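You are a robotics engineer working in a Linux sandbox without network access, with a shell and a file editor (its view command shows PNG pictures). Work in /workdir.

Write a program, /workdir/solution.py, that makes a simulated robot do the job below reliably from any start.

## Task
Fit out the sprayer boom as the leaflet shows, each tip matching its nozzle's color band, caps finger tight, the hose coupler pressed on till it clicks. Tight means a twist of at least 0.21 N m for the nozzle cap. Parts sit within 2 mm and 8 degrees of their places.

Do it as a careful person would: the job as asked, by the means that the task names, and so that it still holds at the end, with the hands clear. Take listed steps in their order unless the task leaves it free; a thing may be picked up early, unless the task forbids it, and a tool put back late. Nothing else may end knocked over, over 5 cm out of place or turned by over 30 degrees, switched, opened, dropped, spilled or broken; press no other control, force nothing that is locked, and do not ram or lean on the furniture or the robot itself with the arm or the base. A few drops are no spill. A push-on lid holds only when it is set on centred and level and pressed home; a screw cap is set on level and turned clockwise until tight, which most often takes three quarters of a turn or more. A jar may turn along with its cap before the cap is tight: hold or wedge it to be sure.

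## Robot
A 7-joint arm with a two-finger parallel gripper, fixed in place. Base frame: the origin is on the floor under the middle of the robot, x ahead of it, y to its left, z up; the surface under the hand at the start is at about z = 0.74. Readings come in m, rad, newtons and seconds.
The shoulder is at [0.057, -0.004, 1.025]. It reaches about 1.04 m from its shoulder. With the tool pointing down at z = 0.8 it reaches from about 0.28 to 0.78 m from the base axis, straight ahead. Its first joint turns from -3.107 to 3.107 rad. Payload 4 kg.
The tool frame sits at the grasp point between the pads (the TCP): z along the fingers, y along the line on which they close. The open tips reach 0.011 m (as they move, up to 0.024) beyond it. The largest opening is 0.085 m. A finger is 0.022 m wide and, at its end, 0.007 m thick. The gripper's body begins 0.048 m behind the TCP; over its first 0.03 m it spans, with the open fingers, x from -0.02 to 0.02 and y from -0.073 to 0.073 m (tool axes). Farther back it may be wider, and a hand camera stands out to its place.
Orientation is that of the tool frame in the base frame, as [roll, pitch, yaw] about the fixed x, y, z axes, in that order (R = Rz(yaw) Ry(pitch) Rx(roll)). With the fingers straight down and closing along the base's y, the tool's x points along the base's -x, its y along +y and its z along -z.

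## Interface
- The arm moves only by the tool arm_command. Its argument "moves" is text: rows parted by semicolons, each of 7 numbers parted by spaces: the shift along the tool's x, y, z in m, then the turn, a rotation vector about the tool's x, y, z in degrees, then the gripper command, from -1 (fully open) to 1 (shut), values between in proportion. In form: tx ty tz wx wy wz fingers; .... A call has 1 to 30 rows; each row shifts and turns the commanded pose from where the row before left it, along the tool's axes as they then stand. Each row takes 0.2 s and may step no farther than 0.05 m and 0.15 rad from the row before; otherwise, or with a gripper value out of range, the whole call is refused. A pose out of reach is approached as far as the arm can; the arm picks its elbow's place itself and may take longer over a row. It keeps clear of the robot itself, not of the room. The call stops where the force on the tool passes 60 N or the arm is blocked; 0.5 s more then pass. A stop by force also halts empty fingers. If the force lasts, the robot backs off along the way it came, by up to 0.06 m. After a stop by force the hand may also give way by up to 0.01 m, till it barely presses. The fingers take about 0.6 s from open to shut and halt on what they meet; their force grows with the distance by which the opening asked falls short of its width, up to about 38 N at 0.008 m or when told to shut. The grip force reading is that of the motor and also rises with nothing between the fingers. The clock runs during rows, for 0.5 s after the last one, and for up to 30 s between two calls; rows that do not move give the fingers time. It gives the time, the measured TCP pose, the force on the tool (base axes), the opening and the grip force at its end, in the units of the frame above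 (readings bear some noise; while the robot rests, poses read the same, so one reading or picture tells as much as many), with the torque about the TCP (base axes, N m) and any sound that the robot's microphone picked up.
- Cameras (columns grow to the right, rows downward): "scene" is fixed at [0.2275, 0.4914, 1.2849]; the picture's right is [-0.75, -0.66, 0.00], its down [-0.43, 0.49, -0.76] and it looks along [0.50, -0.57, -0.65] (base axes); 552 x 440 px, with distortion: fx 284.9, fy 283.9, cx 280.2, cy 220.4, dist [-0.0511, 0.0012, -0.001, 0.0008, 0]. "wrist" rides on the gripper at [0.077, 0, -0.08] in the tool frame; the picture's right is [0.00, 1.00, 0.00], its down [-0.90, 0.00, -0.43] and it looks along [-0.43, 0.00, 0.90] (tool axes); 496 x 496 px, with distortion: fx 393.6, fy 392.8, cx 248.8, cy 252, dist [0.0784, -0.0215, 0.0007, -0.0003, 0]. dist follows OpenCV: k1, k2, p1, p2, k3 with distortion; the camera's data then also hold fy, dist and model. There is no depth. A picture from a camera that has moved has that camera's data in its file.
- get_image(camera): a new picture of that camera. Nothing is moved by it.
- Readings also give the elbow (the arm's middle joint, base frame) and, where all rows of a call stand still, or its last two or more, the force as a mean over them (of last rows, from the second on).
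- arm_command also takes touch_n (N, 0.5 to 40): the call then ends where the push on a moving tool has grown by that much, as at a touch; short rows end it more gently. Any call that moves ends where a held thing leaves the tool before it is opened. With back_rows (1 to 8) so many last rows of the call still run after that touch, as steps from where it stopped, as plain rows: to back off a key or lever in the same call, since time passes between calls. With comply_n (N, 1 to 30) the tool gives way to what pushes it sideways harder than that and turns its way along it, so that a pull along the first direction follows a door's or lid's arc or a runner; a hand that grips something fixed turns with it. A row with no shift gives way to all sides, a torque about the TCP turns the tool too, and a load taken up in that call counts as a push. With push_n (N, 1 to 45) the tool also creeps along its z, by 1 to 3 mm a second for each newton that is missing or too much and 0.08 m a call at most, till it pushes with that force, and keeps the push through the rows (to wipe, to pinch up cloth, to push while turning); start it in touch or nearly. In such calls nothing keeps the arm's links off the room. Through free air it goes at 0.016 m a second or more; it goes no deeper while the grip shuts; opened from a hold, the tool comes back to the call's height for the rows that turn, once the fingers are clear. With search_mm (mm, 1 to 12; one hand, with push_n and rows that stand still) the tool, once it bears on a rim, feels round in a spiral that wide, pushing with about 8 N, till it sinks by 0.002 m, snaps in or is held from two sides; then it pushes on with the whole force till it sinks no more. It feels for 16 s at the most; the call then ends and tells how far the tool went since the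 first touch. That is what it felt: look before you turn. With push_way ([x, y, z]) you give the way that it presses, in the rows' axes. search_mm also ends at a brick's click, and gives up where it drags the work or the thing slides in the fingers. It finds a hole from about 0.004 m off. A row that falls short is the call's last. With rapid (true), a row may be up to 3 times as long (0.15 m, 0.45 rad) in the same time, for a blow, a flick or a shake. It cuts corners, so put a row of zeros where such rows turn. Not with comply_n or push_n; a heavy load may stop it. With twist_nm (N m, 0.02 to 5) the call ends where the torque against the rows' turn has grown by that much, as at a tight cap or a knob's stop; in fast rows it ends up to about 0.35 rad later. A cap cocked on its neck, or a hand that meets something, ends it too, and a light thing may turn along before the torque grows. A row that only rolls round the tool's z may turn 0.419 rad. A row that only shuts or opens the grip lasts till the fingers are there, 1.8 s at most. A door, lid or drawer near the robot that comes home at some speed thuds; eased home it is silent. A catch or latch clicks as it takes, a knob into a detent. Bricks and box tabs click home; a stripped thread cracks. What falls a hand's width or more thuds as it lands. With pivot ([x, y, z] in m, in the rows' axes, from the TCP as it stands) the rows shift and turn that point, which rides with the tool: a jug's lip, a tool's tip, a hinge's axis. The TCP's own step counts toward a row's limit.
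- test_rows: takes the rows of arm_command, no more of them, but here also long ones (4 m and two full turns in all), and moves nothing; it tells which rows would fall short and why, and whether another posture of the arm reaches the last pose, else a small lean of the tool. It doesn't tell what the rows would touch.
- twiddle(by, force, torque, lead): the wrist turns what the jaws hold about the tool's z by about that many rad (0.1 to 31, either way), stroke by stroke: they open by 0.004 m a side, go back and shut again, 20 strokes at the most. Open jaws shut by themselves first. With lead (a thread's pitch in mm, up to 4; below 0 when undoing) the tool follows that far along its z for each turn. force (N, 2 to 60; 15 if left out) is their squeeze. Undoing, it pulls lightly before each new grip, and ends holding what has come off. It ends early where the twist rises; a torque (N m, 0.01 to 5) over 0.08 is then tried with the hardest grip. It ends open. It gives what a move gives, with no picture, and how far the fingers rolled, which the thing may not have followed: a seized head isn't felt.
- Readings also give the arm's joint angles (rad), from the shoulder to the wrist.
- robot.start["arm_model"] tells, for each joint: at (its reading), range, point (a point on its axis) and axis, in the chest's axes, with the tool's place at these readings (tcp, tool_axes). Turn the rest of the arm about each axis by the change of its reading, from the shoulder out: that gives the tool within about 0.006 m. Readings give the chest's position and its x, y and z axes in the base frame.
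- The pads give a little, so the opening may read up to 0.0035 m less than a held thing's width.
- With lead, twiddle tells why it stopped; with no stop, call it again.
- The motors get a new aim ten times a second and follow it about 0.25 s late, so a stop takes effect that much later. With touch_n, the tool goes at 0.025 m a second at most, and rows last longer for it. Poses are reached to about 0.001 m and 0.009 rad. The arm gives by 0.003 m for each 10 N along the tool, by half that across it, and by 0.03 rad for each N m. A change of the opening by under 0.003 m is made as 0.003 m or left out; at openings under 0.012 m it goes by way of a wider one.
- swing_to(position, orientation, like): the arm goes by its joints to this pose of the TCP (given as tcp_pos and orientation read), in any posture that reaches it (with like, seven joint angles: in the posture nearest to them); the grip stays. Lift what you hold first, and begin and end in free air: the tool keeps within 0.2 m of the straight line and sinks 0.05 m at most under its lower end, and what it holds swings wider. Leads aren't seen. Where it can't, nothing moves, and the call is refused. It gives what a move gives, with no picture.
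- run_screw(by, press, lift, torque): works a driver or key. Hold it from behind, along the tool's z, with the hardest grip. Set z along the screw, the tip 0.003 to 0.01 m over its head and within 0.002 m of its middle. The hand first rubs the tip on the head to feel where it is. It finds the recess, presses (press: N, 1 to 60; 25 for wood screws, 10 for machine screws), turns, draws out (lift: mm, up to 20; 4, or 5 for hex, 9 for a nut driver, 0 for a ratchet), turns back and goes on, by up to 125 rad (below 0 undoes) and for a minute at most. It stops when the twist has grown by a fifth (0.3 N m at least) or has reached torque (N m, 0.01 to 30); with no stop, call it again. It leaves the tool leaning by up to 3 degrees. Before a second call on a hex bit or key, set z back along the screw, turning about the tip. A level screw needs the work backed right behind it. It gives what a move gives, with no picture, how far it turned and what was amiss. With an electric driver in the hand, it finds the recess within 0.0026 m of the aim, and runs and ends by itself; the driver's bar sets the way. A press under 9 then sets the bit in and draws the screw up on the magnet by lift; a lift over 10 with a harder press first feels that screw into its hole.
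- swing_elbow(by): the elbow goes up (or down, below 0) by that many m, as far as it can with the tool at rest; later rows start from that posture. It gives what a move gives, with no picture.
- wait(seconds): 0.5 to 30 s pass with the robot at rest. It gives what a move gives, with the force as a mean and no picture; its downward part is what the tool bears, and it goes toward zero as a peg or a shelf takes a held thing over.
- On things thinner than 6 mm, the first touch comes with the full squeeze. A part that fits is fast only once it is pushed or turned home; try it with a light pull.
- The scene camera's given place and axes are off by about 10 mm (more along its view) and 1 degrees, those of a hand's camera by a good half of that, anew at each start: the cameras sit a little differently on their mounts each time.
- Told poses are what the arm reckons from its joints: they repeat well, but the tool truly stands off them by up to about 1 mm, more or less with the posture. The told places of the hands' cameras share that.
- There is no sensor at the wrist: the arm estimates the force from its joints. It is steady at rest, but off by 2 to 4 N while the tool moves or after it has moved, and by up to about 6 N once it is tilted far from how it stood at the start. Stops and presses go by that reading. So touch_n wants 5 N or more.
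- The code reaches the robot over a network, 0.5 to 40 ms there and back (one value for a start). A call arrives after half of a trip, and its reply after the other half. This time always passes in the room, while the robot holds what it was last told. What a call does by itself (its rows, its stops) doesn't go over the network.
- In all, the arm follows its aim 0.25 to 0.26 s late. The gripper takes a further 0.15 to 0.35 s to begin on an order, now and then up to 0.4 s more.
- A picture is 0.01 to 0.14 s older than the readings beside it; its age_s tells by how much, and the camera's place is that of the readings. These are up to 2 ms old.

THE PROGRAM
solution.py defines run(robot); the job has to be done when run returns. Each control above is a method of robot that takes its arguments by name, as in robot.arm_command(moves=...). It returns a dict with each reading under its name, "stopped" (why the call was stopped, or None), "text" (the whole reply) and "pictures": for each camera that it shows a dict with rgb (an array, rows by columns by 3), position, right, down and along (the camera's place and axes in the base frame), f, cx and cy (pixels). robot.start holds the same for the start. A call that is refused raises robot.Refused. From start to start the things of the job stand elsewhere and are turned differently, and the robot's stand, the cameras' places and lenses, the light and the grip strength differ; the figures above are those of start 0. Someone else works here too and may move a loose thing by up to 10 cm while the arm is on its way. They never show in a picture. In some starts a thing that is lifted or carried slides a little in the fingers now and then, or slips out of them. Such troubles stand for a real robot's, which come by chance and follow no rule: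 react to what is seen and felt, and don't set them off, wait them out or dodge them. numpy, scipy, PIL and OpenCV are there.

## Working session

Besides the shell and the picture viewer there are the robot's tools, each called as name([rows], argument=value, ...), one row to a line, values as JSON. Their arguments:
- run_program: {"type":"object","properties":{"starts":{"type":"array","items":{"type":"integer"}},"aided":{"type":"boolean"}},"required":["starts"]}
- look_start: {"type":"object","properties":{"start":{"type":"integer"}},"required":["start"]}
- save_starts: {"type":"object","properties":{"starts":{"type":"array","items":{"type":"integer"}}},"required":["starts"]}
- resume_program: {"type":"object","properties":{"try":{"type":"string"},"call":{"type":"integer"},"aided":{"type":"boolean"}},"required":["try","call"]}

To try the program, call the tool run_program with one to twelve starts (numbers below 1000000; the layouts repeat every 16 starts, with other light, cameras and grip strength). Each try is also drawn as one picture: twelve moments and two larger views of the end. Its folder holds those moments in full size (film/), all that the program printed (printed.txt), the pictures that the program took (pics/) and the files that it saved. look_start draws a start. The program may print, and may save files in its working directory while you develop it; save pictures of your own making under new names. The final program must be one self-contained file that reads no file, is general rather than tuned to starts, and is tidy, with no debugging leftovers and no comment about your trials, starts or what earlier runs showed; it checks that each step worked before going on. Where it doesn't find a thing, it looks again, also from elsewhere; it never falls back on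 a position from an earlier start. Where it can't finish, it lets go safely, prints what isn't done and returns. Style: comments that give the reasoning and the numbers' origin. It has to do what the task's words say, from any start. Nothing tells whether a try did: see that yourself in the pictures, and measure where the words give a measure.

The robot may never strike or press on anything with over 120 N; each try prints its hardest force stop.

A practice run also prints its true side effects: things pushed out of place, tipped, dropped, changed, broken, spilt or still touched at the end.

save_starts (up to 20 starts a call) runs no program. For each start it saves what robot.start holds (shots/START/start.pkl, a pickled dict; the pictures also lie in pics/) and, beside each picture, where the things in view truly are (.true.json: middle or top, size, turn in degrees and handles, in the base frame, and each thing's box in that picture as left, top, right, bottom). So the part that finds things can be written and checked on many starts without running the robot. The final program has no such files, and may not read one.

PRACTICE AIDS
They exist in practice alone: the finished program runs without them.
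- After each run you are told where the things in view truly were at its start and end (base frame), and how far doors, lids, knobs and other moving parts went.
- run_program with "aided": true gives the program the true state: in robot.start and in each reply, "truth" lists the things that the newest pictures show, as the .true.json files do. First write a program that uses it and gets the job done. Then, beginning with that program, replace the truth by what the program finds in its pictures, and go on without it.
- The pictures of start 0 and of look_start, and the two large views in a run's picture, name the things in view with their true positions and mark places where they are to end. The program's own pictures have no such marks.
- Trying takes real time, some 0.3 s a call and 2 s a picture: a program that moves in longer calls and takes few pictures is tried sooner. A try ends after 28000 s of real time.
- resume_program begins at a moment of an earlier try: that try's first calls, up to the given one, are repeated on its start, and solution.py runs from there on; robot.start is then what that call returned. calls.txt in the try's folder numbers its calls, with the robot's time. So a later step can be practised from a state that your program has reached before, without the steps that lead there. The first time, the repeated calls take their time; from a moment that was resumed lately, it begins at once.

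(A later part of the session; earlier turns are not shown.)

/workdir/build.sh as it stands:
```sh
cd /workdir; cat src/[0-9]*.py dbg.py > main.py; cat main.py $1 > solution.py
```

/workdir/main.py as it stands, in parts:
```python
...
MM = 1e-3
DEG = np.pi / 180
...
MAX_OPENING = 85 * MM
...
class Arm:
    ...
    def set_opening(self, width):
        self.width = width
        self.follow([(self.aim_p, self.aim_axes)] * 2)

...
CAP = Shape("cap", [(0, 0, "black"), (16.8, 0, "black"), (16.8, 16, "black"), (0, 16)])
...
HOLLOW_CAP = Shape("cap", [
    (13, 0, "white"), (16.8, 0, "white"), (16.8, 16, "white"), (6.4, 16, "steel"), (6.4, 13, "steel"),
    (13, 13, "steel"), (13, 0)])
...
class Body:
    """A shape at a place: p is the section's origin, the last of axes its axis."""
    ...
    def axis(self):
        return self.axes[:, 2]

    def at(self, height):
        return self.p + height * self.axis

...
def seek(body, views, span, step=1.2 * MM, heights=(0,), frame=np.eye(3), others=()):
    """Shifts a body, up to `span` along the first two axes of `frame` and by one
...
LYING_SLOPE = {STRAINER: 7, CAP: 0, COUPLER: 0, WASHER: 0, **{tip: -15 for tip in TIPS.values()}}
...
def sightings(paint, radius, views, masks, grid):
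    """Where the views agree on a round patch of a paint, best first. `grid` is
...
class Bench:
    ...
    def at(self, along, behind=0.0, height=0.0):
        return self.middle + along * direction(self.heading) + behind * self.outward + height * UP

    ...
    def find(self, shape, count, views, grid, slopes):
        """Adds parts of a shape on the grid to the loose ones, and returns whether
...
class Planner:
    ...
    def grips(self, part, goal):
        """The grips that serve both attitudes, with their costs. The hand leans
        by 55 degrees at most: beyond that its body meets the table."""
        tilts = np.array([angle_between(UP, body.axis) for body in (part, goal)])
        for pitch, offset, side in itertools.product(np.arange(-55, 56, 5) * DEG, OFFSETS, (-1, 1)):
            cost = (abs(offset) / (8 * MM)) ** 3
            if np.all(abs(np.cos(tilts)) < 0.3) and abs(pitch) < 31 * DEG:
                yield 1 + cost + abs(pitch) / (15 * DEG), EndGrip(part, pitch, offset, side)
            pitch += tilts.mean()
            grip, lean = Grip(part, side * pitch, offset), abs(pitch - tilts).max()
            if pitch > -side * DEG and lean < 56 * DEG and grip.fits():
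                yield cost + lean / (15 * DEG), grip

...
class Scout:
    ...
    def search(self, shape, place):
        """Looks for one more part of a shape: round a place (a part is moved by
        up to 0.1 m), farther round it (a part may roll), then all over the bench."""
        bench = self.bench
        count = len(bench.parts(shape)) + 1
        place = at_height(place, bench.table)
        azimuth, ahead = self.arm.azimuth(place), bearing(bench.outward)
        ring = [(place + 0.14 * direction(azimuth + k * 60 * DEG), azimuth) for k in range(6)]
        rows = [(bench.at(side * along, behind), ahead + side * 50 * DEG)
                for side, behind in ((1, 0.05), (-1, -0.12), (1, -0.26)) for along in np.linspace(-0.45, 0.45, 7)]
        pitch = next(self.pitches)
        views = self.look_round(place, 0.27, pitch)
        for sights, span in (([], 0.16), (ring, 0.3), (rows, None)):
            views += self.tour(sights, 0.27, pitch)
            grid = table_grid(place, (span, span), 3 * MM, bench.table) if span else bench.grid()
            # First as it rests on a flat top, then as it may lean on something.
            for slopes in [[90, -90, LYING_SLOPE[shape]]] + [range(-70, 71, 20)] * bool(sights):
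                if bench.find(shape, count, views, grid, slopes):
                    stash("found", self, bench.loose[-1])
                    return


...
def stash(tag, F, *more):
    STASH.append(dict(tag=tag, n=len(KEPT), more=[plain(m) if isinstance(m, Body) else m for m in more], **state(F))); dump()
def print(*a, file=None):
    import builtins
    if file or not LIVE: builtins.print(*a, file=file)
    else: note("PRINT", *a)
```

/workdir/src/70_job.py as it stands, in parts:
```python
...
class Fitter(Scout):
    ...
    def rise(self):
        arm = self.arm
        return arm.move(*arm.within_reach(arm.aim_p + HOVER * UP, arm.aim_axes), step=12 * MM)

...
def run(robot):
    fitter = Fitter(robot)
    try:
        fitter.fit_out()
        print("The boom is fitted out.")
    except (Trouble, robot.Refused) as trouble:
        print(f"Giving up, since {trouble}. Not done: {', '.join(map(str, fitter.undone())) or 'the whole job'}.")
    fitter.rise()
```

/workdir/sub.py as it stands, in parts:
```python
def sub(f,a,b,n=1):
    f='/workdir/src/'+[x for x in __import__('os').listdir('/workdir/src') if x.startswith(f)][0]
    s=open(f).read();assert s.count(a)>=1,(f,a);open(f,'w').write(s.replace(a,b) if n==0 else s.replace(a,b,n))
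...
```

```bash
cd /workdir && sed -n 245,280p src/50_bench.py; cat exp_drop.py; cat data.py; cat sub.py lg.sh short.sh; cat t16.py; cat t15.py; ls runs
```

```text
            body.p[2] += floor - body.bottom
            tries.append((seek(body, views[:3], 7.5 * MM, 1.5 * MM), body))
        tries.sort(key=lambda entry: -entry[0])
        best = (0.0, None)
        for score, body in tries[:3]:
            if score > max(0.3, 0.85 * tries[0][0]):
                spread = [3, 3, 2] + [8 * body.lying] * 3
                quality = fit([body], views, spread, others=others, reaches=(3, 2, 1.5)) * painted(body, views, others)
                best = max(best, (quality, body), key=lambda entry: entry[0])
        return best

    def find(self, shape, count, views, grid, slopes):
        """Adds parts of a shape on the grid to the loose ones, and returns whether
        `count` are known then. Their axes may climb by any of `slopes` degrees."""
        axes = [direction(yaw, slope) for slope in np.array(slopes) * DEG if slope >= 0 or shape is not WASHER
                for yaw in np.linspace(0, 2 * np.pi, int(23 * np.cos(slope)) + 1, endpoint=False)]
        masks = [self.mask(view) for view in views]

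        def wanted(p):
            return (len(self.parts(shape)) < count
                    and all(apart(part.middle, p) > part.shape.radius + 3 * MM for part in self.loose))

        doubtful = []
        for paint, radius, height in MARKS[shape]:
            for spot in filter(wanted, sightings(paint, radius * MM, views, masks, grid)[:12]):
                quality, body = self.identify(shape, height * MM, spot, views, axes)
                note("find", shape.name, spot, quality, body and body.axis)
                if quality > SURE_FIT:
                    self.loose.append(self.rested(body))
                elif quality > GOOD_FIT:
                    doubtful.append((quality, body))
        for _, body in sorted(doubtful, key=lambda entry: -entry[0]):
            if wanted(body.middle):
                self.loose.append(self.rested(body))
        if shape is WASHER and not self.rack:
            self.find_rack(views)

# practice harness: lets each part fall once on its way
_set_on, _do = Fitter.set_on, Fitter.do
def set_on(self, step):
    arm = self.arm
    if not hasattr(self, 'rng'): self.rng = np.random.default_rng(int(arm.p.sum() * 1e6))
    if not hasattr(step, 'dropped'):
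        step.dropped = True
        p, axes = step.stance.pose(HOVER)
        s = min(1, self.rng.uniform(0.1, 1.2))
        line = arm.line((at_height(arm.aim_p, p[2]), arm.aim_axes), (p, axes), step=5 * MM)
        q, ax = line[int(s * (len(line) - 1))]
        self.travel(q + flat(self.rng.normal(size=3)) * 3 * MM, ax)
        w = arm.width; arm.set_opening(w + 16 * MM); arm.set_opening(w)
        raise Trouble(f"DROP{s:.1f}")
    _set_on(self, step)
def do(self, step):
    if step.tries > 6:
        note("TROUBLE SKIP"); self.bench.fitted.append(step.part); self.lost.clear(); return
    _do(self, step)
Fitter.set_on, Fitter.do = set_on, do
MOST_TRIES = 14
import pickle,glob,os,json,time,sys,types
from main import *
import main
from viz import grid
from PIL import Image
np.set_printoptions(suppress=True,precision=2,linewidth=200)
SH={'nozzle strainer':STRAINER,'sealing washer':WASHER,'nozzle cap':CAP,'hose coupler':COUPLER,**{f'{c} spray tip':TIPS[c] for c in COLOURS}}
NAME={s.name:s for s in [*SH.values(),*NOZZLES.values(),INLET]}
def body(b): return b and Body(NAME[b[0]],b[1],b[2])
SHOULDER=np.array([.057,-.004,1.025])
class Run:
    def __init__(s,name):
        s.dir='runs/'+name;s.kept,s.stash=pickle.load(open(s.dir+'/kept.pkl','rb'))
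        s.files=sorted(glob.glob(s.dir+'/pics/*_wrist.png'),key=lambda f:int(os.path.basename(f).split('_')[0]));s.files=s.files[len(s.files)-len(s.kept):] if len(s.files)>len(s.kept) else s.files
        m=(s.stash or s.kept)[-1]['mount'];s.mount=Mount(*m[:2]);s.mount.gains=m[2]
    def view(s,i,mount=None):
        k=s.kept[i];return View(dict(k['cam'],rgb=np.array(Image.open(s.files[i]).convert('RGB'))),mount or s.mount,k['p'],k['axes'],k['opening'])
    def truth(s,idx): return list({(t['name'],tuple(np.round(t['centre'],2))):t for i in idx for t in s.kept[i]['truth'] or []}.values())
def bench_of(st):
    d=st['bench'];B=Bench(d['middle'],bearing(d['outward'])+np.pi/2,SHOULDER);B.middle=d['middle']
    B.nozzles={k:body(v) for k,v in d['nozzles'].items()};B.inlet=body(d['inlet']);B.leaflet=d['leaflet'];B.rack=d['rack']
    B.loose=[body(b) for b in d['loose']];B.fitted=[body(b) for b in d['fitted']]
    if B.inlet: B.model_boom()
    return B
def fake_arm():
    return Arm(types.SimpleNamespace(start=pickle.load(open('shots/0/start.pkl','rb'))))
def crop(v,bodies,half=None,size=300,others=(),gam=1,dots=True):
    b=bodies[0];c3=b.at(b.shape.section[:,1].min()/2+b.shape.section[:,1].max()/2);c=v.project(c3[None])[0]
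    half=(half or 30*MM)*v.focal[0]/np.linalg.norm(c3-v.eye);k=size/2/half
    g=np.stack(np.meshgrid(np.arange(size),np.arange(size)),-1)/k+c-half
    im=np.ascontiguousarray((255*(np.clip(v.sample(g,how=cv2.INTER_CUBIC),0,255)/255)**gam).astype(np.uint8))
    for b,col in zip(bodies if dots else [],[(0,255,255),(255,0,255),(0,255,0),(255,255,0)]):
        P,T,pa=b.outline(v.eye,others);P=b.p+P@b.axes.T
        for u in (v.project(P[v.sees(P)])-c+half)*k: cv2.circle(im,tuple(int(round(x)) for x in u),1 if size>250 else 0,col,-1)
    return im
from builtins import print
def sub(f,a,b,n=1):
    f='/workdir/src/'+[x for x in __import__('os').listdir('/workdir/src') if x.startswith(f)][0]
    s=open(f).read();assert s.count(a)>=1,(f,a);open(f,'w').write(s.replace(a,b) if n==0 else s.replace(a,b,n))
def between(f,a,b,new):
    f='/workdir/src/'+[x for x in __import__('os').listdir('/workdir/src') if x.startswith(f)][0]
    s=open(f).read();i=s.index(a);j=s.index(b,i) if b else len(s);open(f,'w').write(s[:i]+new+s[j:])
for d in "$@"; do echo "== $d"; grep -E "^the |^TROUBLE|^PRINT (Giv|The)|detour" runs/$d/log.txt | sed -E 's/^the ([a-z]+ )?([a-z]{3})[a-z]* on the ([a-z]).*pitch (-?[0-9]+).*/\2>\3\4/; s/^TROUBLE (the (red |blue |yellow )?[a-z]+ )?/!/; s/ detour.*/det/; s/is not where it was seen/moved/; s/Not done.*//; s/lies where it cannot be taken/NOGRIP/; s/is not between the pads/pads/; s/has slid in the fingers/slid/; s/no .* is to be seen/UNSEEN/; s/is not [io]n (its|the) .*/notin/; s/stood askew/askew/; s/did not go onto its seat/noseat/; s/met something.*/met/; s/PRINT The boom.*/DONE/' | uniq -c | sed -E 's/^ *1 //; s/^ *([0-9]+) /\1x/' | tr '\n' ' ' | cut -c1-1500; echo; done
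sed -E 's/([0-9]\.[0-9][0-9][0-9]?)[0-9]*/\1/g; s/ +/ /g' | cut -c1-${1:-200}
from data import *
def go(name):
    r=Run(name);o=[];seen=[]
    for i in range(2,len(r.kept)):
        if not all(k['who'][0]=='look' for k in r.kept[i-2:i+1]): continue
        vs=None
        for t in r.kept[i]['truth']:
            c=np.array(t['centre'])
            if t['name']=='nozzle cap' and c[2]<.75 and t['tilt'] in (0,180) and sum(np.allclose(c,s) for s in seen)<(1 if t['tilt']==0 else 4):
                vs=vs or [r.view(j) for j in range(i-2,i+1)];w=[v for v in vs if v.sees(c[None])[0]]
                if len(w)<2: continue
                seen.append(c);b=Body(CAP,c-.008*UP)
                if fit([b],w,[2,2,2,0,0,0])<.55: continue
                s=[seek(Body(HOLLOW_CAP,b.middle-a*.008,a),w,0) for a in (UP,-UP)];o.append((t['tilt'],s[0]-s[1]))
    return o
if __name__=='__main__':
    from multiprocessing import Pool
    A=np.array(sum(Pool(2).map(go,sys.argv[1:]),[]))
    for t in (0,180): x=np.sort(A[A[:,0]==t,1]);print(t,len(x),x[:4],np.median(x),x[-6:])
from data import *
arm=fake_arm()
for a in sys.argv[1:]:
    run,s,i=a.split(':');r=Run(f'{run}_start{s}');st=[x for x in r.stash if x['n']==int(i)+1 and x['tag']=='found'][0]
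    B=bench_of(st);P=Planner(arm,B,r.mount);part=B.loose[-1];F=np.stack([direction(B.heading),B.outward,UP],1)
    bl=B.blocks([part]);fl=B.floor(part.middle,part.bottom+.003);bl=bl[bl[:,6]>fl+MM];res=[];t0=time.time();n=0
    for c,g in P.grips(part,part):
        n+=any(P.stances(g,part))
        for h in bearing(part.axis)+np.array([0,np.pi]):
            p,ax=g.pose(part,h);pts=p+hand_points(g.width+4*MM)@ax.T
            if min(arm.ease(p,ax),arm.ease(p+HOVER*UP,ax))<0 or pts[:,2].min()<fl: continue
            d=np.maximum(B.beside(pts,bl),pts[:,2:]-bl[:,6]);k=np.unravel_index(d.argmin(),d.shape)
            res.append((round(d.min()*1e3,1),type(g).__name__,round(g.pitch/DEG),round(g.point[0]*1e3),str((hand_points(g.width+4*MM)[k[0]]*1e3).round()),str(((np.r_[bl[k[1],:2],bl[k[1],6]]-B.middle)@F*1e3).round())))
    print(a,((part.middle-B.middle)@F*1e3).round(),part.axis@F,'feasible',n,*(max(res) if res else []))
002_start0
003_start0
005_start0
005_start16
006_start0
006_start1
006_start2
006_start3
006_start4
006_start5
006_start6
006_start7
007_start10
007_start11
007_start12
007_start13
007_start14
007_start15
007_start8
007_start9
008_start0
009_start0
010_start0
011_start0
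012_start0
013_start0
014_start0
015_start0
016_start0
017_start0
017_start1
017_start3
018_start0
018_start1
018_start2
018_start3
019_start0
020_start1
020_start3
020_start4
020_start5
020_start6
020_start7
020_start8
020_start9
021_start5
022_start5
023_start0
024_start5
025_start5
026_start1
026_start10
026_start11
026_start12
026_start13
026_start14
026_start15
026_start2
027_start1
027_start10
027_start11
027_start13
```

```bash
cd /workdir && python - <<'E'
from sub import *
sub('20','''        self.width = width
        self.follow''','''        self.width = np.clip(width, 0, MAX_OPENING)
        self.follow''')
sub('50','''                best = max(best, (quality, body), key=lambda entry: entry[0])
        return best
''','''                best = max(best, (quality, body), key=lambda entry: entry[0])
        quality, body = best
        if body and shape is CAP and len(axes) > 1:
            # The open end shows more faintly than the top, by about 0.1.
            ways = [Body(HOLLOW_CAP, body.p, body.axis), Body(HOLLOW_CAP, body.at(CAP.height), -body.axis)]
            way = max(ways, key=lambda way: seek(way, views, 0) - 0.05 * way.axis[2])
            body = Body(CAP, way.p, way.axis)
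        return quality, body
''')
sub('50','''    def find(self, shape, count, views, grid, slopes):''','''    def find(self, shape, count, views, grid, slopes, most_spots=12):''')
sub('50','''            for spot in filter(wanted, sightings(paint, radius * MM, views, masks, grid)[:12]):
''','''            spots = filter(wanted, sightings(paint, radius * MM, views, masks, grid))
            for spot in itertools.islice(spots, most_spots):
''')
sub('65','''            # First as it rests on a flat top, then as it may lean on something.
            for slopes in [[90, -90, LYING_SLOPE[shape]]] + [range(-70, 71, 20)] * bool(sights):
                if bench.find(shape, count, views, grid, slopes):
                    stash("found", self, bench.loose[-1])
                    return
''','''            # First as it rests on a flat top, then as it may lean on something.
            if (bench.find(shape, count, views, grid, [90, -90, LYING_SLOPE[shape]])
                    or sights and bench.find(shape, count, views, grid, range(-70, 71, 20), most_spots=3)):
                stash("found", self, bench.loose[-1])
                return
''')
sub('60','''            if np.all(abs(np.cos(tilts)) < 0.3) and abs(pitch) < 31 * DEG:''','''            if np.all(abs(np.cos(tilts)) < 0.3) and abs(pitch) < 31 * DEG:''')
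sub('70','''    fitter.rise()
''','''    with contextlib.suppress(robot.Refused):
        fitter.rise()
''') if False else None
E
tail -12 src/70_job.py; sh build.sh; python -c "import main"; sh lg.sh 027_start1 027_start10 027_start11 027_start13
```

```text
                    raise
                print(f"Trying again, since {trouble}.")


def run(robot):
    fitter = Fitter(robot)
    try:
        fitter.fit_out()
        print("The boom is fitted out.")
    except (Trouble, robot.Refused) as trouble:
        print(f"Giving up, since {trouble}. Not done: {', '.join(map(str, fitter.undone())) or 'the whole job'}.")
    fitter.rise()
== 027_start1
str>r-25 !DROP0.4 str>r-25 was>r-25 !DROP1.0 !notin was>r-25 tip>r-25 !pads tip>r-25 !DROP1.0 cap>r-20 !DROP0.3 cap>r-20 str>b-5 !DROP0.3 str>b52 !NOGRIP det str>y36 !moved str>y-47 !DROP0.2 str>y52 was>b-5 !DROP0.2 5x!NOGRIP !SKIP 5x!NOGRIP det !a move ended early (stopped in row 11: the held thing left the tool; the commanded pose is now the measured one) !SKIP tip>b-5 !DROP0.7 !notin tip>b-5 tip>y-10 !DROP0.5 2xdet tip>y-10 !moved tip>y-10 !askew det tip>y-10 !moved tip>y-10 cap>b-5 !DROP0.5 det !moved det !moved cap>b-5 !noseat det !moved det !moved !SKIP 2xdet !moved 2xdet cap>y-10 !DROP0.3 2xdet cap>y-10 cou>i40 !DROP0.7 !notin cou>i-15 DONE 

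== 027_start10
str>r0 !DROP0.6 str>r0 was>r0 !DROP0.4 was>r0 tip>r0 !DROP0.7 5x!NOGRIP !SKIP cap>r0 !DROP0.3 cap>r0 !slid cap>r0 str>b10 !DROP1.0 !notin str>b52 det !moved 4x!NOGRIP !UNSEEN !SKIP was>b0 !DROP0.7 det !pads det PRINT Giving up, since 1.004706 is not a number from -1 to 1.  

== 027_start11
str>r-20 !DROP0.6 str>r-20 was>r-20 !DROP0.4 was>r-20 tip>r-15 !DROP0.4 !NOGRIP det tip>r-25 cap>r-20 !DROP0.5 cap>r-20 !askew cap>r-20 !noseat !askew !UNSEEN !SKIP cap>r-20 !moved cap>r-20 !noseat !SKIP !NOGRIP !SKIP str>b-5 !DROP0.8 !notin str>b-10 str>y36 !DROP1.0 was>b-5 !DROP0.7 det !met det !met det !met det !met det !met !SKIP det !met det !met det !met det !met det !met det !met !SKIP tip>b-5 !DROP0.4 det tip>b-5 !moved tip>b-5 tip>y-10 !DROP0.9 !notin tip>y-10 cap>b-5 !DROP0.1 det !moved det !moved 2xdet cap>b-5 !moved !NOGRIP cap>b-5 !moved !SKIP 2xdet cap>y-10 !DROP0.7 cap>y-10 !moved !NOGRIP !UNSEEN !SKIP cou>i45 !moved det cou>i45 !DROP0.5 det !met det !met det cou>i45 DONE 

== 027_start13
str>r-5 !DROP0.3 str>r-10 was>r-5 !DROP0.3 was>r-5 tip>r-5 !DROP0.4 tip>r-5 cap>r-5 !DROP1.0 !notin cap>r-5 str>b-15 !DROP0.6 5x!NOGRIP !SKIP 6x!NOGRIP !SKIP was>b0 !DROP0.2 was>b0 was>y0 !moved 3x!NOGRIP was>y0 !moved was>y0 !moved !SKIP tip>b0 !DROP0.2 tip>b0 tip>y0 !DROP0.7 det tip>y0 !askew tip>y0 cap>b0 !DROP0.6 !notin det !moved !NOGRIP cap>b0 !moved !UNSEEN !SKIP !NOGRIP !UNSEEN !SKIP cou>i45 !DROP0.4 det cou>i45 DONE 
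```

```bash
cd /workdir && grep -n "np.clip(width" src/20_arm.py; grep -n "HOLLOW_CAP\|most_spots" src/*.py; sh build.sh; python -c "import main; print('ok')"; ls runs | tail -3
```

```text
142:        self.width = np.clip(width, 0, MAX_OPENING)
src/35_solids.py:40:HOLLOW_CAP = Shape("cap", [
src/50_bench.py:257:            ways = [Body(HOLLOW_CAP, body.p, body.axis), Body(HOLLOW_CAP, body.at(CAP.height), -body.axis)]
src/50_bench.py:262:    def find(self, shape, count, views, grid, slopes, most_spots=12):
src/50_bench.py:276:            for spot in itertools.islice(spots, most_spots):
src/65_scout.py:146:                    or sights and bench.find(shape, count, views, grid, range(-70, 71, 20), most_spots=3)):
ok
027_start10
027_start11
027_start13
```

run_program(starts=[17,19,20,21,22,23,24,25,26,27,28,29], aided=true)

```text
start 17: the program ran to its end; ended at 1084 s after 440 calls; force stops 1, the hardest at 117 N; side effects: none; picture: runs/028_start17/film.png
truly, at the start (base frame, m): nozzle strainer middle [0.495, -0.494, 0.756], turned 14.0 degrees; nozzle cap middle [0.4, -0.48, 0.748], turned 161.0 degrees; nozzle cap middle [0.01, -0.566, 0.748], turned -151.0 degrees; nozzle cap middle [0.148, -0.5, 0.748], turned -55.0 degrees; hose coupler middle [0.239, -0.611, 0.755], turned 27.0 degrees
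truly, at the end (base frame, m): red spray tip middle [0.44, -0.691, 0.834], turned 51.0 degrees; yellow spray tip middle [0.25, -0.69, 0.834], turned 19.0 degrees; nozzle cap middle [0.25, -0.69, 0.824], turned 69.0 degrees; nozzle cap middle [0.06, -0.69, 0.824], turned 163.0 degrees; nozzle cap middle [0.44, -0.69, 0.824], turned -157.0 degrees; hose coupler middle [0.155, -0.69, 0.821], turned 143.0 degrees; leaflet middle [0.333, -0.897, 0.873], turned 177.0 degrees; nozzle rack middle [0.421, -0.554, 0.756], turned 178.0 degrees

start 19: the program did not end by itself; ended at 81 s after 45 calls; force stops 0; side effects: none; picture: runs/028_start19/film.png
truly, at the start (base frame, m): nozzle strainer middle [0.719, 0.443, 0.756], turned 19.0 degrees; red spray tip middle [0.634, 0.133, 0.748], turned -163.0 degrees; nozzle strainer middle [0.626, 0.2, 0.756], turned 107.0 degrees; yellow spray tip middle [0.517, 0.254, 0.748], turned 151.0 degrees; nozzle strainer middle [0.543, 0.419, 0.756], turned 114.0 degrees; blue spray tip middle [0.537, 0.012, 0.748], turned -98.0 degrees; nozzle cap middle [0.581, 0.066, 0.748], turned 178.0 degrees; nozzle cap middle [0.554, -0.097, 0.748], turned -163.0 degrees; nozzle cap middle [0.579, 0.13, 0.748], turned -128.0 degrees; hose coupler middle [0.65, -0.162, 0.755], turned 173.0 degrees
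truly, at the end (base frame, m): nozzle strainer middle [0.719, 0.443, 0.756], turned 19.0 degrees; sealing washer middle [0.646, 0.339, 0.769], turned -96.0 degrees; red spray tip middle [0.634, 0.133, 0.748], turned -163.0 degrees; nozzle strainer middle [0.626, 0.2, 0.756], turned 107.0 degrees; sealing washer middle [0.642, 0.299, 0.769], turned -96.0 degrees; yellow spray tip middle [0.517, 0.254, 0.748], turned 151.0 degrees; nozzle strainer middle [0.543, 0.419, 0.756], turned 114.0 degrees; sealing washer middle [0.638, 0.259, 0.769], turned -96.0 degrees; nozzle cap middle [0.581, 0.066, 0.748], turned 178.0 degrees; nozzle cap middle [0.554, -0.097, 0.748], turned -163.0 degrees; nozzle cap middle [0.579, 0.13, 0.748], turned -128.0 degrees; hose coupler middle [0.65, -0.162, 0.755], turned 173.0 degrees; nozzle rack middle [0.648, 0.358, 0.756], turned -96.0 degrees; leaflet middle [0.964, 0.158, 0.873], turned -82.0 degrees

start 20: the program ran to its end; ended at 1064 s after 450 calls; force stops 0; side effects: none; picture: runs/028_start20/film.png
truly, at the start (base frame, m): nozzle strainer middle [0.554, 0.267, 0.756], turned -104.0 degrees; sealing washer middle [0.642, 0.169, 0.769], turned -82.0 degrees; red spray tip middle [0.558, -0.131, 0.748], turned 177.0 degrees; nozzle strainer middle [0.536, 0.229, 0.756], turned 52.0 degrees; sealing washer middle [0.648, 0.129, 0.769], turned -82.0 degrees; yellow spray tip middle [0.552, 0.0, 0.748], turned -42.0 degrees; nozzle strainer middle [0.71, 0.013, 0.764], turned 9.0 degrees; sealing washer middle [0.654, 0.09, 0.769], turned -82.0 degrees; nozzle cap middle [0.567, -0.255, 0.748], turned 9.0 degrees; nozzle cap middle [0.601, -0.055, 0.748], turned 6.0 degrees; nozzle cap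 middle [0.661, -0.047, 0.748], turned 116.0 degrees; hose coupler middle [0.581, -0.195, 0.755], turned 155.0 degrees; nozzle rack middle [0.639, 0.188, 0.756], turned -82.0 degrees
truly, at the end (base frame, m): blue spray tip middle [0.74, -0.14, 0.834], turned 163.0 degrees; nozzle cap middle [0.74, 0.05, 0.824], turned 52.0 degrees; nozzle cap middle [0.74, 0.24, 0.824], turned 3.0 degrees; nozzle cap middle [0.74, -0.14, 0.824], turned 61.0 degrees; hose coupler middle [0.74, -0.045, 0.821], turned 135.0 degrees; nozzle rack middle [0.639, 0.188, 0.756], turned -82.0 degrees; leaflet middle [0.987, 0.111, 0.873], turned -79.0 degrees

start 21: the program ran to its end; ended at 1046 s after 426 calls; force stops 0; side effects: none; picture: runs/028_start21/film.png
truly, at the start (base frame, m): nozzle strainer middle [0.627, 0.032, 0.756], turned -167.0 degrees; sealing washer middle [0.566, 0.215, 0.769], turned -92.0 degrees; red spray tip middle [0.524, -0.247, 0.748], turned -144.0 degrees; nozzle strainer middle [0.481, 0.289, 0.756], turned 90.0 degrees; sealing washer middle [0.565, 0.175, 0.769], turned -92.0 degrees; yellow spray tip middle [0.625, 0.096, 0.748], turned 45.0 degrees; nozzle strainer middle [0.444, 0.196, 0.756], turned 19.0 degrees; sealing washer middle [0.563, 0.135, 0.769], turned -92.0 degrees; blue spray tip middle [0.455, 0.124, 0.748], turned -82.0 degrees; nozzle cap middle [0.47, -0.093, 0.748], turned -145.0 degrees; nozzle cap middle [0.636, 0.182, 0.748], turned 141.0 degrees; nozzle cap middle [0.602, -0.201, 0.748], turned 79.0 degrees; hose coupler middle [0.552, 0.007, 0.755], turned -136.0 degrees
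truly, at the end (base frame, m): blue spray tip middle [0.69, -0.14, 0.834], turned -122.0 degrees; nozzle cap middle [0.69, 0.24, 0.824], turned -159.0 degrees; nozzle cap middle [0.69, 0.05, 0.824], turned 115.0 degrees; nozzle cap middle [0.69, -0.14, 0.824], turned 165.0 degrees; hose coupler middle [0.69, -0.045, 0.821], turned 110.0 degrees; leaflet middle [0.926, 0.062, 0.873], turned -79.0 degrees; nozzle rack middle [0.567, 0.235, 0.756], turned -93.0 degrees

start 22: the program ran to its end; ended at 1036 s after 437 calls; force stops 0; side effects: none; picture: runs/028_start22/film.png
truly, at the start (base frame, m): nozzle strainer middle [0.555, 0.542, 0.756], turned -102.0 degrees; sealing washer middle [0.522, 0.341, 0.769], turned -82.0 degrees; red spray tip middle [0.501, 0.111, 0.748], turned -137.0 degrees; nozzle strainer middle [0.404, 0.277, 0.756], turned 123.0 degrees; sealing washer middle [0.527, 0.301, 0.769], turned -82.0 degrees; yellow spray tip middle [0.398, 0.073, 0.748], turned 98.0 degrees; nozzle strainer middle [0.448, 0.257, 0.756], turned 102.0 degrees; sealing washer middle [0.533, 0.261, 0.769], turned -82.0 degrees; blue spray tip middle [0.447, 0.079, 0.748], turned 65.0 degrees; nozzle cap middle [0.594, -0.116, 0.748], turned -117.0 degrees; nozzle cap middle [0.416, -0.007, 0.748], turned 25.0 degrees; nozzle cap middle [0.463, 0.175, 0.748], turned -114.0 degrees; hose coupler middle [0.491, -0.086, 0.755], turned 43.0 degrees
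truly, at the end (base frame, m): red spray tip middle [0.64, 0.39, 0.834], turned -124.0 degrees; blue spray tip middle [0.64, 0.01, 0.834], turned 42.0 degrees; nozzle cap middle [0.64, 0.2, 0.824], turned -148.0 degrees; nozzle cap middle [0.64, 0.01, 0.824], turned -17.0 degrees; nozzle cap middle [0.64, 0.39, 0.824], turned -177.0 degrees; hose coupler middle [0.64, 0.105, 0.821], turned 150.0 degrees; leaflet middle [0.845, 0.126, 0.873], turned -105.0 degrees; nozzle rack middle [0.519, 0.361, 0.756], turned -83.0 degrees

start 23: the program ran to its end; ended at 1448 s after 596 calls; force stops 0; side effects: none; picture: runs/028_start23/film.png
truly, at the start (base frame, m): nozzle strainer middle [0.6, 0.328, 0.756], turned -162.0 degrees; sealing washer middle [0.511, 0.223, 0.769], turned -72.0 degrees; red spray tip middle [0.544, -0.158, 0.748], turned -126.0 degrees; nozzle strainer middle [0.716, 0.445, 0.756], turned -129.0 degrees; sealing washer middle [0.523, 0.185, 0.769], turned -72.0 degrees; yellow spray tip middle [0.51, -0.03, 0.748], turned 10.0 degrees; nozzle strainer middle [0.599, 0.431, 0.756], turned 176.0 degrees; sealing washer middle [0.536, 0.147, 0.769], turned -72.0 degrees; blue spray tip middle [0.506, 0.011, 0.748], turned -99.0 degrees; nozzle cap middle [0.607, 0.093, 0.748], turned 122.0 degrees; nozzle cap middle [0.551, 0.016, 0.748], turned -10.0 degrees; nozzle cap middle [0.594, -0.073, 0.748], turned 75.0 degrees; hose coupler middle [0.49, -0.084, 0.755], turned 98.0 degrees; nozzle rack middle [0.505, 0.242, 0.756], turned -72.0 degrees
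truly, at the end (base frame, m): red spray tip middle [0.69, 0.341, 0.834], turned -88.0 degrees; blue spray tip middle [0.69, -0.04, 0.834], turned -68.0 degrees; nozzle cap middle [0.69, 0.15, 0.824], turned 85.0 degrees; nozzle cap middle [0.69, 0.34, 0.824], turned -62.0 degrees; nozzle cap middle [0.69, -0.04, 0.824], turned 34.0 degrees; hose coupler middle [0.69, 0.055, 0.821], turned 119.0 degrees; leaflet middle [0.875, 0.23, 0.873], turned -94.0 degrees; nozzle rack middle [0.505, 0.242, 0.756], turned -72.0 degrees

start 24: the program ran to its end; ended at 995 s after 411 calls; force stops 0; side effects: none; picture: runs/028_start24/film.png
truly, at the start (base frame, m): nozzle strainer middle [0.598, 0.331, 0.756], turned 125.0 degrees; red spray tip middle [0.435, -0.009, 0.748], turned -44.0 degrees; yellow spray tip middle [0.461, 0.207, 0.748], turned 108.0 degrees; nozzle strainer middle [0.61, 0.252, 0.764], turned -30.0 degrees; sealing washer middle [0.52, 0.32, 0.769], turned -90.0 degrees; nozzle cap middle [0.547, -0.002, 0.748], turned -1.0 degrees; nozzle cap middle [0.457, 0.278, 0.748], turned -133.0 degrees; nozzle cap middle [0.502, -0.08, 0.748], turned -128.0 degrees; hose coupler middle [0.544, 0.104, 0.755], turned -131.0 degrees
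truly, at the end (base frame, m): blue spray tip middle [0.64, 0.06, 0.834], turned 1.0 degrees; nozzle cap middle [0.64, 0.25, 0.824], turned -17.0 degrees; nozzle cap middle [0.64, 0.44, 0.824], turned 170.0 degrees; nozzle cap middle [0.64, 0.06, 0.824], turned 176.0 degrees; hose coupler middle [0.64, 0.155, 0.821], turned 111.0 degrees; leaflet middle [0.863, 0.255, 0.873], turned -83.0 degrees; nozzle rack middle [0.52, 0.42, 0.756], turned -90.0 degrees

start 25: the program did not end by itself; ended at 81 s after 45 calls; force stops 0; side effects: none; picture: runs/028_start25/film.png
truly, at the start (base frame, m): nozzle strainer middle [0.523, 0.491, 0.756], turned 141.0 degrees; sealing washer middle [0.464, 0.361, 0.769], turned -89.0 degrees; red spray tip middle [0.362, 0.079, 0.748], turned -131.0 degrees; nozzle strainer middle [0.489, 0.137, 0.756], turned -76.0 degrees; sealing washer middle [0.465, 0.321, 0.769], turned -89.0 degrees; yellow spray tip middle [0.525, 0.353, 0.748], turned 170.0 degrees; nozzle strainer middle [0.388, 0.451, 0.756], turned 52.0 degrees; sealing washer middle [0.465, 0.281, 0.769], turned -89.0 degrees; blue spray tip middle [0.659, 0.232, 0.748], turned -44.0 degrees; nozzle cap middle [0.448, 0.089, 0.748], turned -68.0 degrees; nozzle cap middle [0.458, 0.001, 0.748], turned -31.0 degrees; nozzle cap middle [0.379, 0.002, 0.748], turned 90.0 degrees; hose coupler middle [0.356, 0.317, 0.755], turned -95.0 degrees; nozzle rack middle [0.464, 0.381, 0.756], turned -89.0 degrees
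truly, at the end (base frame, m): nozzle strainer middle [0.523, 0.491, 0.756], turned 141.0 degrees; sealing washer middle [0.464, 0.361, 0.769], turned -89.0 degrees; red spray tip middle [0.362, 0.079, 0.748], turned -131.0 degrees; nozzle strainer middle [0.489, 0.137, 0.756], turned -76.0 degrees; sealing washer middle [0.465, 0.321, 0.769], turned -89.0 degrees; yellow spray tip middle [0.525, 0.353, 0.748], turned 170.0 degrees; nozzle strainer middle [0.388, 0.451, 0.756], turned 52.0 degrees; sealing washer middle [0.465, 0.281, 0.769], turned -89.0 degrees; blue spray tip middle [0.659, 0.232, 0.748], turned -44.0 degrees; nozzle cap middle [0.448, 0.089, 0.748], turned -68.0 degrees; nozzle cap middle [0.458, 0.001, 0.748], turned -31.0 degrees; nozzle cap middle [0.379, 0.002, 0.748], turned 90.0 degrees; hose coupler middle [0.356, 0.317, 0.755], turned -95.0 degrees; nozzle rack middle [0.464, 0.381, 0.756], turned -89.0 degrees; leaflet middle [0.827, 0.112, 0.873], turned -97.0 degrees

start 26: the program ran to its end; ended at 776 s after 322 calls; force stops 0; side effects: none; picture: runs/028_start26/film.png
truly, at the start (base frame, m): sealing washer middle [0.476, 0.251, 0.769], turned -85.0 degrees; red spray tip middle [0.356, -0.052, 0.748], turned 98.0 degrees; nozzle strainer middle [0.352, 0.254, 0.756], turned -26.0 degrees; sealing washer middle [0.479, 0.211, 0.769], turned -85.0 degrees; yellow spray tip middle [0.487, 0.076, 0.748], turned 158.0 degrees; nozzle strainer middle [0.373, 0.194, 0.756], turned 74.0 degrees; sealing washer middle [0.483, 0.172, 0.769], turned -85.0 degrees; nozzle cap middle [0.36, 0.06, 0.748], turned -177.0 degrees; nozzle cap middle [0.613, -0.147, 0.748], turned -142.0 degrees; nozzle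 cap middle [0.436, -0.164, 0.748], turned 144.0 degrees; hose coupler middle [0.488, -0.025, 0.755], turned 36.0 degrees; nozzle rack middle [0.474, 0.271, 0.756], turned -85.0 degrees
truly, at the end (base frame, m): yellow spray tip middle [0.487, 0.076, 0.748], turned 158.0 degrees; nozzle cap middle [0.36, 0.06, 0.748], turned -177.0 degrees; nozzle cap middle [0.613, -0.147, 0.748], turned -142.0 degrees; nozzle cap middle [0.59, 0.34, 0.824], turned 153.0 degrees; hose coupler middle [0.488, -0.025, 0.755], turned 36.0 degrees

start 27: the program ran to its end; ended at 1156 s after 479 calls; force stops 0; side effects: none; picture: runs/028_start27/film.png
truly, at the start (base frame, m): nozzle strainer middle [0.659, 0.45, 0.756], turned -179.0 degrees; sealing washer middle [0.631, 0.367, 0.769], turned -87.0 degrees; red spray tip middle [0.689, 0.294, 0.748], turned 14.0 degrees; nozzle strainer middle [0.5, 0.398, 0.756], turned -43.0 degrees; sealing washer middle [0.633, 0.327, 0.769], turned -87.0 degrees; yellow spray tip middle [0.554, -0.004, 0.748], turned 151.0 degrees; nozzle strainer middle [0.654, 0.139, 0.756], turned -46.0 degrees; sealing washer middle [0.635, 0.287, 0.769], turned -87.0 degrees; blue spray tip middle [0.535, 0.062, 0.748], turned 131.0 degrees; nozzle cap middle [0.671, -0.053, 0.748], turned -167.0 degrees; nozzle cap middle [0.527, 0.307, 0.748], turned 45.0 degrees; nozzle cap middle [0.511, 0.127, 0.748], turned 122.0 degrees; hose coupler middle [0.637, 0.196, 0.755], turned -95.0 degrees; nozzle rack middle [0.63, 0.387, 0.756], turned -87.0 degrees
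truly, at the end (base frame, m): red spray tip middle [0.74, 0.39, 0.834], turned 38.0 degrees; yellow spray tip middle [0.74, 0.201, 0.834], turned 163.0 degrees; nozzle cap middle [0.74, 0.39, 0.824], turned 166.0 degrees; nozzle cap middle [0.74, 0.2, 0.824], turned -9.0 degrees; nozzle cap middle [0.74, 0.01, 0.824], turned 57.0 degrees; hose coupler middle [0.74, 0.105, 0.821], turned -122.0 degrees; leaflet middle [0.958, 0.203, 0.873], turned -107.0 degrees; nozzle rack middle [0.63, 0.387, 0.756], turned -87.0 degrees

start 28: the program ran to its end; ended at 1023 s after 413 calls; force stops 0; side effects: none; picture: runs/028_start28/film.png
truly, at the start (base frame, m): nozzle strainer middle [0.387, -0.39, 0.756], turned 154.0 degrees; sealing washer middle [0.323, -0.473, 0.769], turned 179.0 degrees; red spray tip middle [0.232, -0.413, 0.748], turned -160.0 degrees; nozzle strainer middle [0.267, -0.571, 0.764], turned 163.0 degrees; sealing washer middle [0.283, -0.472, 0.769], turned 179.0 degrees; yellow spray tip middle [-0.045, -0.459, 0.748], turned 39.0 degrees; nozzle strainer middle [0.271, -0.534, 0.756], turned -75.0 degrees; sealing washer middle [0.243, -0.472, 0.769], turned 179.0 degrees; blue spray tip middle [0.314, -0.342, 0.748], turned -26.0 degrees; nozzle cap middle [0.319, -0.538, 0.748], turned 175.0 degrees; nozzle cap middle [0.157, -0.498, 0.748], turned 80.0 degrees; nozzle cap middle [0.218, -0.362, 0.748], turned 141.0 degrees; hose coupler middle [0.08, -0.433, 0.755], turned 18.0 degrees; leaflet middle [0.098, -0.78, 0.873], turned 170.0 degrees
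truly, at the end (base frame, m): red spray tip middle [0.39, -0.59, 0.834], turned -162.0 degrees; yellow spray tip middle [0.2, -0.59, 0.834], turned 58.0 degrees; nozzle cap middle [0.2, -0.59, 0.824], turned 146.0 degrees; nozzle cap middle [0.39, -0.59, 0.824], turned 99.0 degrees; hose coupler middle [0.105, -0.59, 0.821], turned 145.0 degrees; leaflet middle [0.098, -0.78, 0.873], turned 170.0 degrees; nozzle rack middle [0.343, -0.474, 0.756], turned 179.0 degrees

start 29: the program ran to its end; ended at 1083 s after 473 calls; force stops 0; side effects: none; picture: runs/028_start29/film.png
truly, at the start (base frame, m): nozzle strainer middle [0.446, 0.415, 0.756], turned 168.0 degrees; sealing washer middle [0.57, 0.25, 0.769], turned -90.0 degrees; red spray tip middle [0.576, 0.116, 0.748], turned -145.0 degrees; nozzle strainer middle [0.768, 0.157, 0.756], turned -27.0 degrees; sealing washer middle [0.57, 0.21, 0.769], turned -90.0 degrees; yellow spray tip middle [0.465, 0.191, 0.748], turned -83.0 degrees; nozzle strainer middle [0.666, 0.421, 0.756], turned -131.0 degrees; sealing washer middle [0.57, 0.17, 0.769], turned -90.0 degrees; blue spray tip middle [0.594, 0.024, 0.748], turned 32.0 degrees; nozzle cap middle [0.634, 0.214, 0.748], turned -163.0 degrees; nozzle cap middle [0.605, -0.03, 0.748], turned -164.0 degrees; nozzle cap middle [0.533, -0.035, 0.748], turned -172.0 degrees; hose coupler middle [0.624, -0.173, 0.755], turned -94.0 degrees
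truly, at the end (base frame, m): red spray tip middle [0.69, 0.29, 0.834], turned 156.0 degrees; yellow spray tip middle [0.69, 0.1, 0.834], turned -101.0 degrees; blue spray tip middle [0.69, -0.09, 0.834], turned 12.0 degrees; nozzle cap middle [0.69, 0.1, 0.824], turned 127.0 degrees; nozzle cap middle [0.69, -0.09, 0.824], turned 130.0 degrees; nozzle cap middle [0.69, 0.29, 0.824], turned 132.0 degrees; hose coupler middle [0.69, 0.005, 0.821], turned 126.0 degrees; leaflet middle [0.91, 0.113, 0.873], turned -89.0 degrees; nozzle rack middle [0.57, 0.27, 0.756], turned -90.0 degrees
```

```bash
cd /workdir; sh lg.sh $(ls runs | grep ^028); for s in 19 25; do tail -12 runs/028_start$s/printed.txt; done; grep -n "STOP" runs/028_start17/log.txt | grep -v torque | sh short.sh 300
```

```text
== 028_start17
str>r-25 was>r-25 tip>r-25 cap>r-20 str>b-5 str>y-5 was>b-5 was>y-10 tip>b-5 tip>y-10 cap>b-5 cap>y-10 cou>i45 DONE 

== 028_start19

== 028_start20
str>r-10 was>r-10 tip>r-10 !slid tip>r-10 cap>r-10 str>b-5 str>y-5 was>b-5 was>y-5 tip>b-5 tip>y-5 cap>b-5 cap>y-5 det cou>i45 DONE 

== 028_start21
str>r-5 was>r-5 tip>r-5 cap>r-5 !slid cap>r-5 !moved cap>r-5 str>b0 str>y0 was>b0 was>y0 tip>b0 tip>y0 cap>b0 cap>y0 cou>i-55 DONE 

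== 028_start22
str>r-5 was>r-5 tip>r-10 cap>r-10 str>b0 str>y-10 was>b0 was>y0 tip>b0 tip>y0 cap>b0 cap>y0 cou>i50 DONE 

== 028_start23
str>r-10 was>r-10 tip>r-10 cap>r-10 str>b-5 str>y-20 !pads det !moved det !moved det !moved det str>y36 was>b0 was>y0 tip>b0 tip>y0 cap>b0 cap>y0 cou>i45 DONE 

== 028_start24
str>r-10 was>r-10 tip>r-15 cap>r-10 str>b0 str>y-10 was>b0 was>y0 tip>b0 tip>y0 cap>b0 cap>y0 cou>i-55 DONE 

== 028_start25

== 028_start26
str>r0 was>r0 tip>r0 cap>r0 str>b0 str>y10 !moved !UNSEEN !NOGRIP !UNSEEN PRINT Giving up, since UNSEEN.  

== 028_start27
str>r-20 was>r-20 tip>r-25 cap>r-20 !slid cap>r-20 !slid cap>r-20 str>b-5 str>y-10 was>b-5 was>y-10 tip>b-5 tip>y-10 cap>b-5 cap>y-10 cou>i45 DONE 

== 028_start28
str>r-5 was>r-5 tip>r-5 cap>r-5 str>b0 str>y-5 was>b0 !pads was>b0 was>y0 tip>b0 tip>y0 cap>b0 cap>y0 cou>i45 DONE 

== 028_start29
str>r-10 was>r-5 tip>r-5 cap>r-5 str>b5 str>y0 was>b0 was>y0 tip>b0 tip>y0 cap>b0 cap>y0 cou>i45 DONE 

67: STOP stopped in row 2: the held thing left the tool; the commanded pose is now the measured one stopped in row 2: the held thing left the tool; the commanded pose is now the measured one [ 0.418 -0.684 0.852] [-5.01 -7.04 3.46] [-1.312, 1.147, -0.213, 0.681, -0.253, 1.07, 1.147]
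68: STOP stopped in row 15: the force on the tool passed its limit at 117 N (the readings are from after the stop); the commanded pose is now the measured one stops so far: 1, the hardest at 117 N stopped in row 15: the force on the tool passed its limit at 117 N (the readings are from after the sto
```

```bash
cd /workdir; ls runs/028_start19; cat runs/028_start19/printed.txt | tail; tail -5 runs/028_start19/log.txt | sh short.sh; tail -3 runs/028_start19/calls.txt | cut -c1-200; echo; tail -5 runs/028_start25/log.txt | sh short.sh; echo; sed -n 48,80p runs/028_start17/log.txt | sh short.sh 420
```

```text
calls.txt
film
film.png
kept.pkl
log.txt
pics
printed.txt
solution.py
leaflet 0.882
43 78.1 s get_image
44 80.6 s arm_command
45 80.7 s get_image

leaflet 0.923

 opening 32.700 47.800 [-0.139 0.020 0.261]
 held 0.643 [ 0.330 0.045 -0. ]
 relocate 31 red nozzle 0.603 [ 0.127 -0.193 0. ]
 settle 2 [0.176 0.184 0.153]
 set True [ 0.221 -0.248 0.546] [-2.1 0.7 4.2]
 stroke -28.000 21
 settle 1 [ 0.296 -0.181 0.050]
 turns 0.278 0
 turns 0.554 0
 turns 0.831 0
 turns 1.108 0
 turns 1.383 0
 turns 1.659 0
 turns 1.936 0
 turns 2.212 0
 turns 2.487 0
 turns 2.762 0
 turns 3.038 0
 turns 3.313 0
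 STOP stopped in row 2: the held thing left the tool; the commanded pose is now the measured one stopped in row 2: the held thing left the tool; the commanded pose is now the measured one [ 0.418 -0.684 0.852] [-5.01 -7.04 3.46] [-1.312, 1.147, -0.213, 0.681, -0.253, 1.07, 1.147]
 STOP stopped in row 15: the force on the tool passed its limit at 117 N (the readings are from after the stop); the commanded pose is now the measured one stops so far: 1, the hardest at 117 N stopped in row 15: the force on the tool passed its limit at 117 N (the readings are from after the stop); the [ 0.436 -0.678 0.858] [-7.6 0. 1.4] [-0.862, 0.995, 0.379, 1.014, -0.291, 0.71, -0.091]
 turns 3.484 0
 STOP stopped in row 4: the torque grew by the amount asked; the commanded pose is now the measured one stops so far: 1, the hardest at 117 N stopped in row 4: the torque grew by the amount asked; the commanded pose is now the measured one [ 0.438 -0.688 0.844 ] [-1.4 0.1 -0.1] [-1.272, 1.115, -0.188, 0.787, -0.253, 0.902, 0.962]
 turns 3.514 1
 STOP stopped in row 5: the torque grew by the amount asked; the commanded pose is now the measured one stops so far: 1, the hardest at 117 N stopped in row 5: the torque grew by the amount asked; the commanded pose is now the measured one [ 0.433 -0.687 0.839] [-0.6 1. 2.4] [-1.271, 1.117, -0.182, 0.787, -0.244, 0.915, 0.941]
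 turns 3.547 2
the strainer on the blue nozzle cost 0.488 pitch -5 off 0.000 [ 0.494 -0.494 0.739] 0.000 0.155 lift 0.465
 relocate 32 strainer 0.795 [0.107 0.270 0. ]
 settle 1 [-0.386 0.025 0.346]
 opening 17.100 19.400 [-0.080 0.293 -0.353]
 held 0.915 [-0.008 0.180 -0. ]
 relocate 33 blue nozzle 0.738 [ 0.042 -0.152 0. ]
 settle 6 [-0.024 0.124 -0.270]
```

```bash
cd /workdir && grep -n -i "stop\|left" runs/028_start17/calls.txt | head; sed -n 135,160p runs/028_start17/calls.txt | cut -c1-250; ls runs/028_start17/film; ls runs/028_start17/pics | head -50 | tr '\n' ' '
```

```text
135 314.3 s arm_command
136 315.6 s arm_command
137 320.4 s arm_command
138 322.1 s arm_command
139 326.7 s arm_command
140 328.0 s arm_command
141 332.8 s arm_command
142 334.5 s arm_command
143 339.0 s arm_command
144 340.3 s arm_command
145 345.0 s arm_command
146 346.8 s arm_command
147 351.3 s arm_command
148 352.8 s arm_command
149 357.5 s arm_command
150 359.3 s arm_command
151 363.8 s arm_command
152 365.1 s arm_command
153 371.0 s arm_command
154 372.8 s arm_command
155 377.3 s arm_command
156 379.3 s arm_command
157 384.5 s arm_command
158 386.3 s arm_command
159 390.8 s arm_command
160 392.5 s arm_command
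00_0s.png
01_37s.png
02_69s.png
03_136s.png
04_177s.png
05_258s.png
06_327s.png
07_450s.png
08_572s.png
09_790s.png
10_926s.png
11_1084s.png
000_scene.json 000_scene.png 000_wrist.json 000_wrist.png 002_scene.json 002_scene.png 006_wrist.json 006_wrist.png 009_wrist.json 009_wrist.png 011_wrist.json 011_wrist.png 013_wrist.json 013_wrist.png 016_wrist.json 016_wrist.png 018_wrist.json 018_wrist.png 021_wrist.json 021_wrist.png 023_wrist.json 023_wrist.png 025_wrist.json 025_wrist.png 028_wrist.json 028_wrist.png 030_wrist.json 030_wrist.png 032_wrist.json 032_wrist.png 035_wrist.json 035_wrist.png 038_wrist.json 038_wrist.png 040_wrist.json 040_wrist.png 043_wrist.json 043_wrist.png 045_wrist.json 045_wrist.png 048_wrist.json 048_wrist.png 051_wrist.json 051_wrist.png 053_wrist.json 053_wrist.png 056_wrist.json 056_wrist.png 059_wrist.json 059_wrist.png 
```

```bash
cd /workdir && awk '{printf "%s:%.1f%s ", $1, $2-p, ($4=="get_image"?"I":""); p=$2}' runs/028_start17/calls.txt | tr ' ' '\n' | sed -n 100,185p | tr '\n' ' '; cat > solution.py <<'E'
def run(robot):
    print(robot.start["text"])
    robot.get_image(camera="wrist"); robot.get_image(camera="scene")
E
```

```text
100:1.5 101:1.8 102:1.7 103:4.0 104:0.0I 105:2.8 106:1.5 107:1.5 108:2.1 109:1.3 110:1.8 111:4.0 112:3.3 113:1.5 114:1.4 115:1.3 116:1.3 117:4.7 118:1.3 119:4.9 120:1.5 121:4.7 122:1.4 123:4.6 124:1.6 125:4.7 126:1.5 127:4.6 128:1.3 129:4.7 130:2.2 131:4.5 132:1.5 133:5.2 134:1.5 135:4.5 136:1.3 137:4.8 138:1.7 139:4.6 140:1.3 141:4.8 142:1.7 143:4.5 144:1.3 145:4.7 146:1.8 147:4.5 148:1.5 149:4.7 150:1.8 151:4.5 152:1.3 153:5.9 154:1.8 155:4.5 156:2.0 157:5.2 158:1.8 159:4.5 160:1.7 161:5.1 162:1.8 163:4.5 164:1.5 165:3.5 166:2.1 167:3.3 168:1.5 169:1.6 170:1.5 171:1.1 172:1.3 173:1.6 174:1.3 175:1.1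 176:1.7 177:22.9 178:0.1I 179:3.1 180:1.6 181:1.3 182:1.7 183:4.5 184:0.0I 185:3.2 
```

resume_program(try="028_start17", call=163, aided=true)

```text
start 17: the program ran to its end; ended at 404 s after 2 calls; force stops 0; side effects: sb cap2 is still touched; picture: runs/029_start17/film.png
truly, at the start (base frame, m): nozzle strainer middle [0.495, -0.494, 0.756], turned 14.0 degrees; nozzle cap middle [0.4, -0.48, 0.748], turned 161.0 degrees; nozzle cap middle [0.01, -0.566, 0.748], turned -151.0 degrees; nozzle cap middle [0.148, -0.5, 0.748], turned -55.0 degrees; hose coupler middle [0.239, -0.611, 0.755], turned 27.0 degrees
truly, at the end (base frame, m): red spray tip middle [0.44, -0.69, 0.834], turned 63.0 degrees; nozzle cap middle [0.4, -0.48, 0.748], turned 161.0 degrees; nozzle cap middle [0.01, -0.566, 0.748], turned -151.0 degrees; nozzle cap middle [0.44, -0.69, 0.823], turned -123.0 degrees; hose coupler middle [0.239, -0.611, 0.755], turned 27.0 degrees; nozzle rack middle [0.422, -0.554, 0.756], turned 178.0 degrees; leaflet middle [0.333, -0.897, 0.873], turned 177.0 degrees
t: 403.9
tcp_pos: [0.4226, -0.6786, 0.8454]
orientation: [-3.142, -0.487, -0.194]
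contact_force: [-3.2, -2.8, 2.2]
moment: [-0.07, 0.18, 0.03]
opening: 0.0456
finger_force: 1.6
joint angles: [-1.307, 1.155, -0.215, 0.679, -0.253, 1.077, 1.145]
elbow: [0.1549, -0.3731, 1.196]
joints allow a turn about the tool's z of: [4.363, -2.094]
chest position: [-0.0003, -0.0001, 1.0249]
chest axes: [[1.0, 0.0, 0.0001], [0.0, 1.0, 0.0], [-0.0001, 0.0, 1.0]]
```

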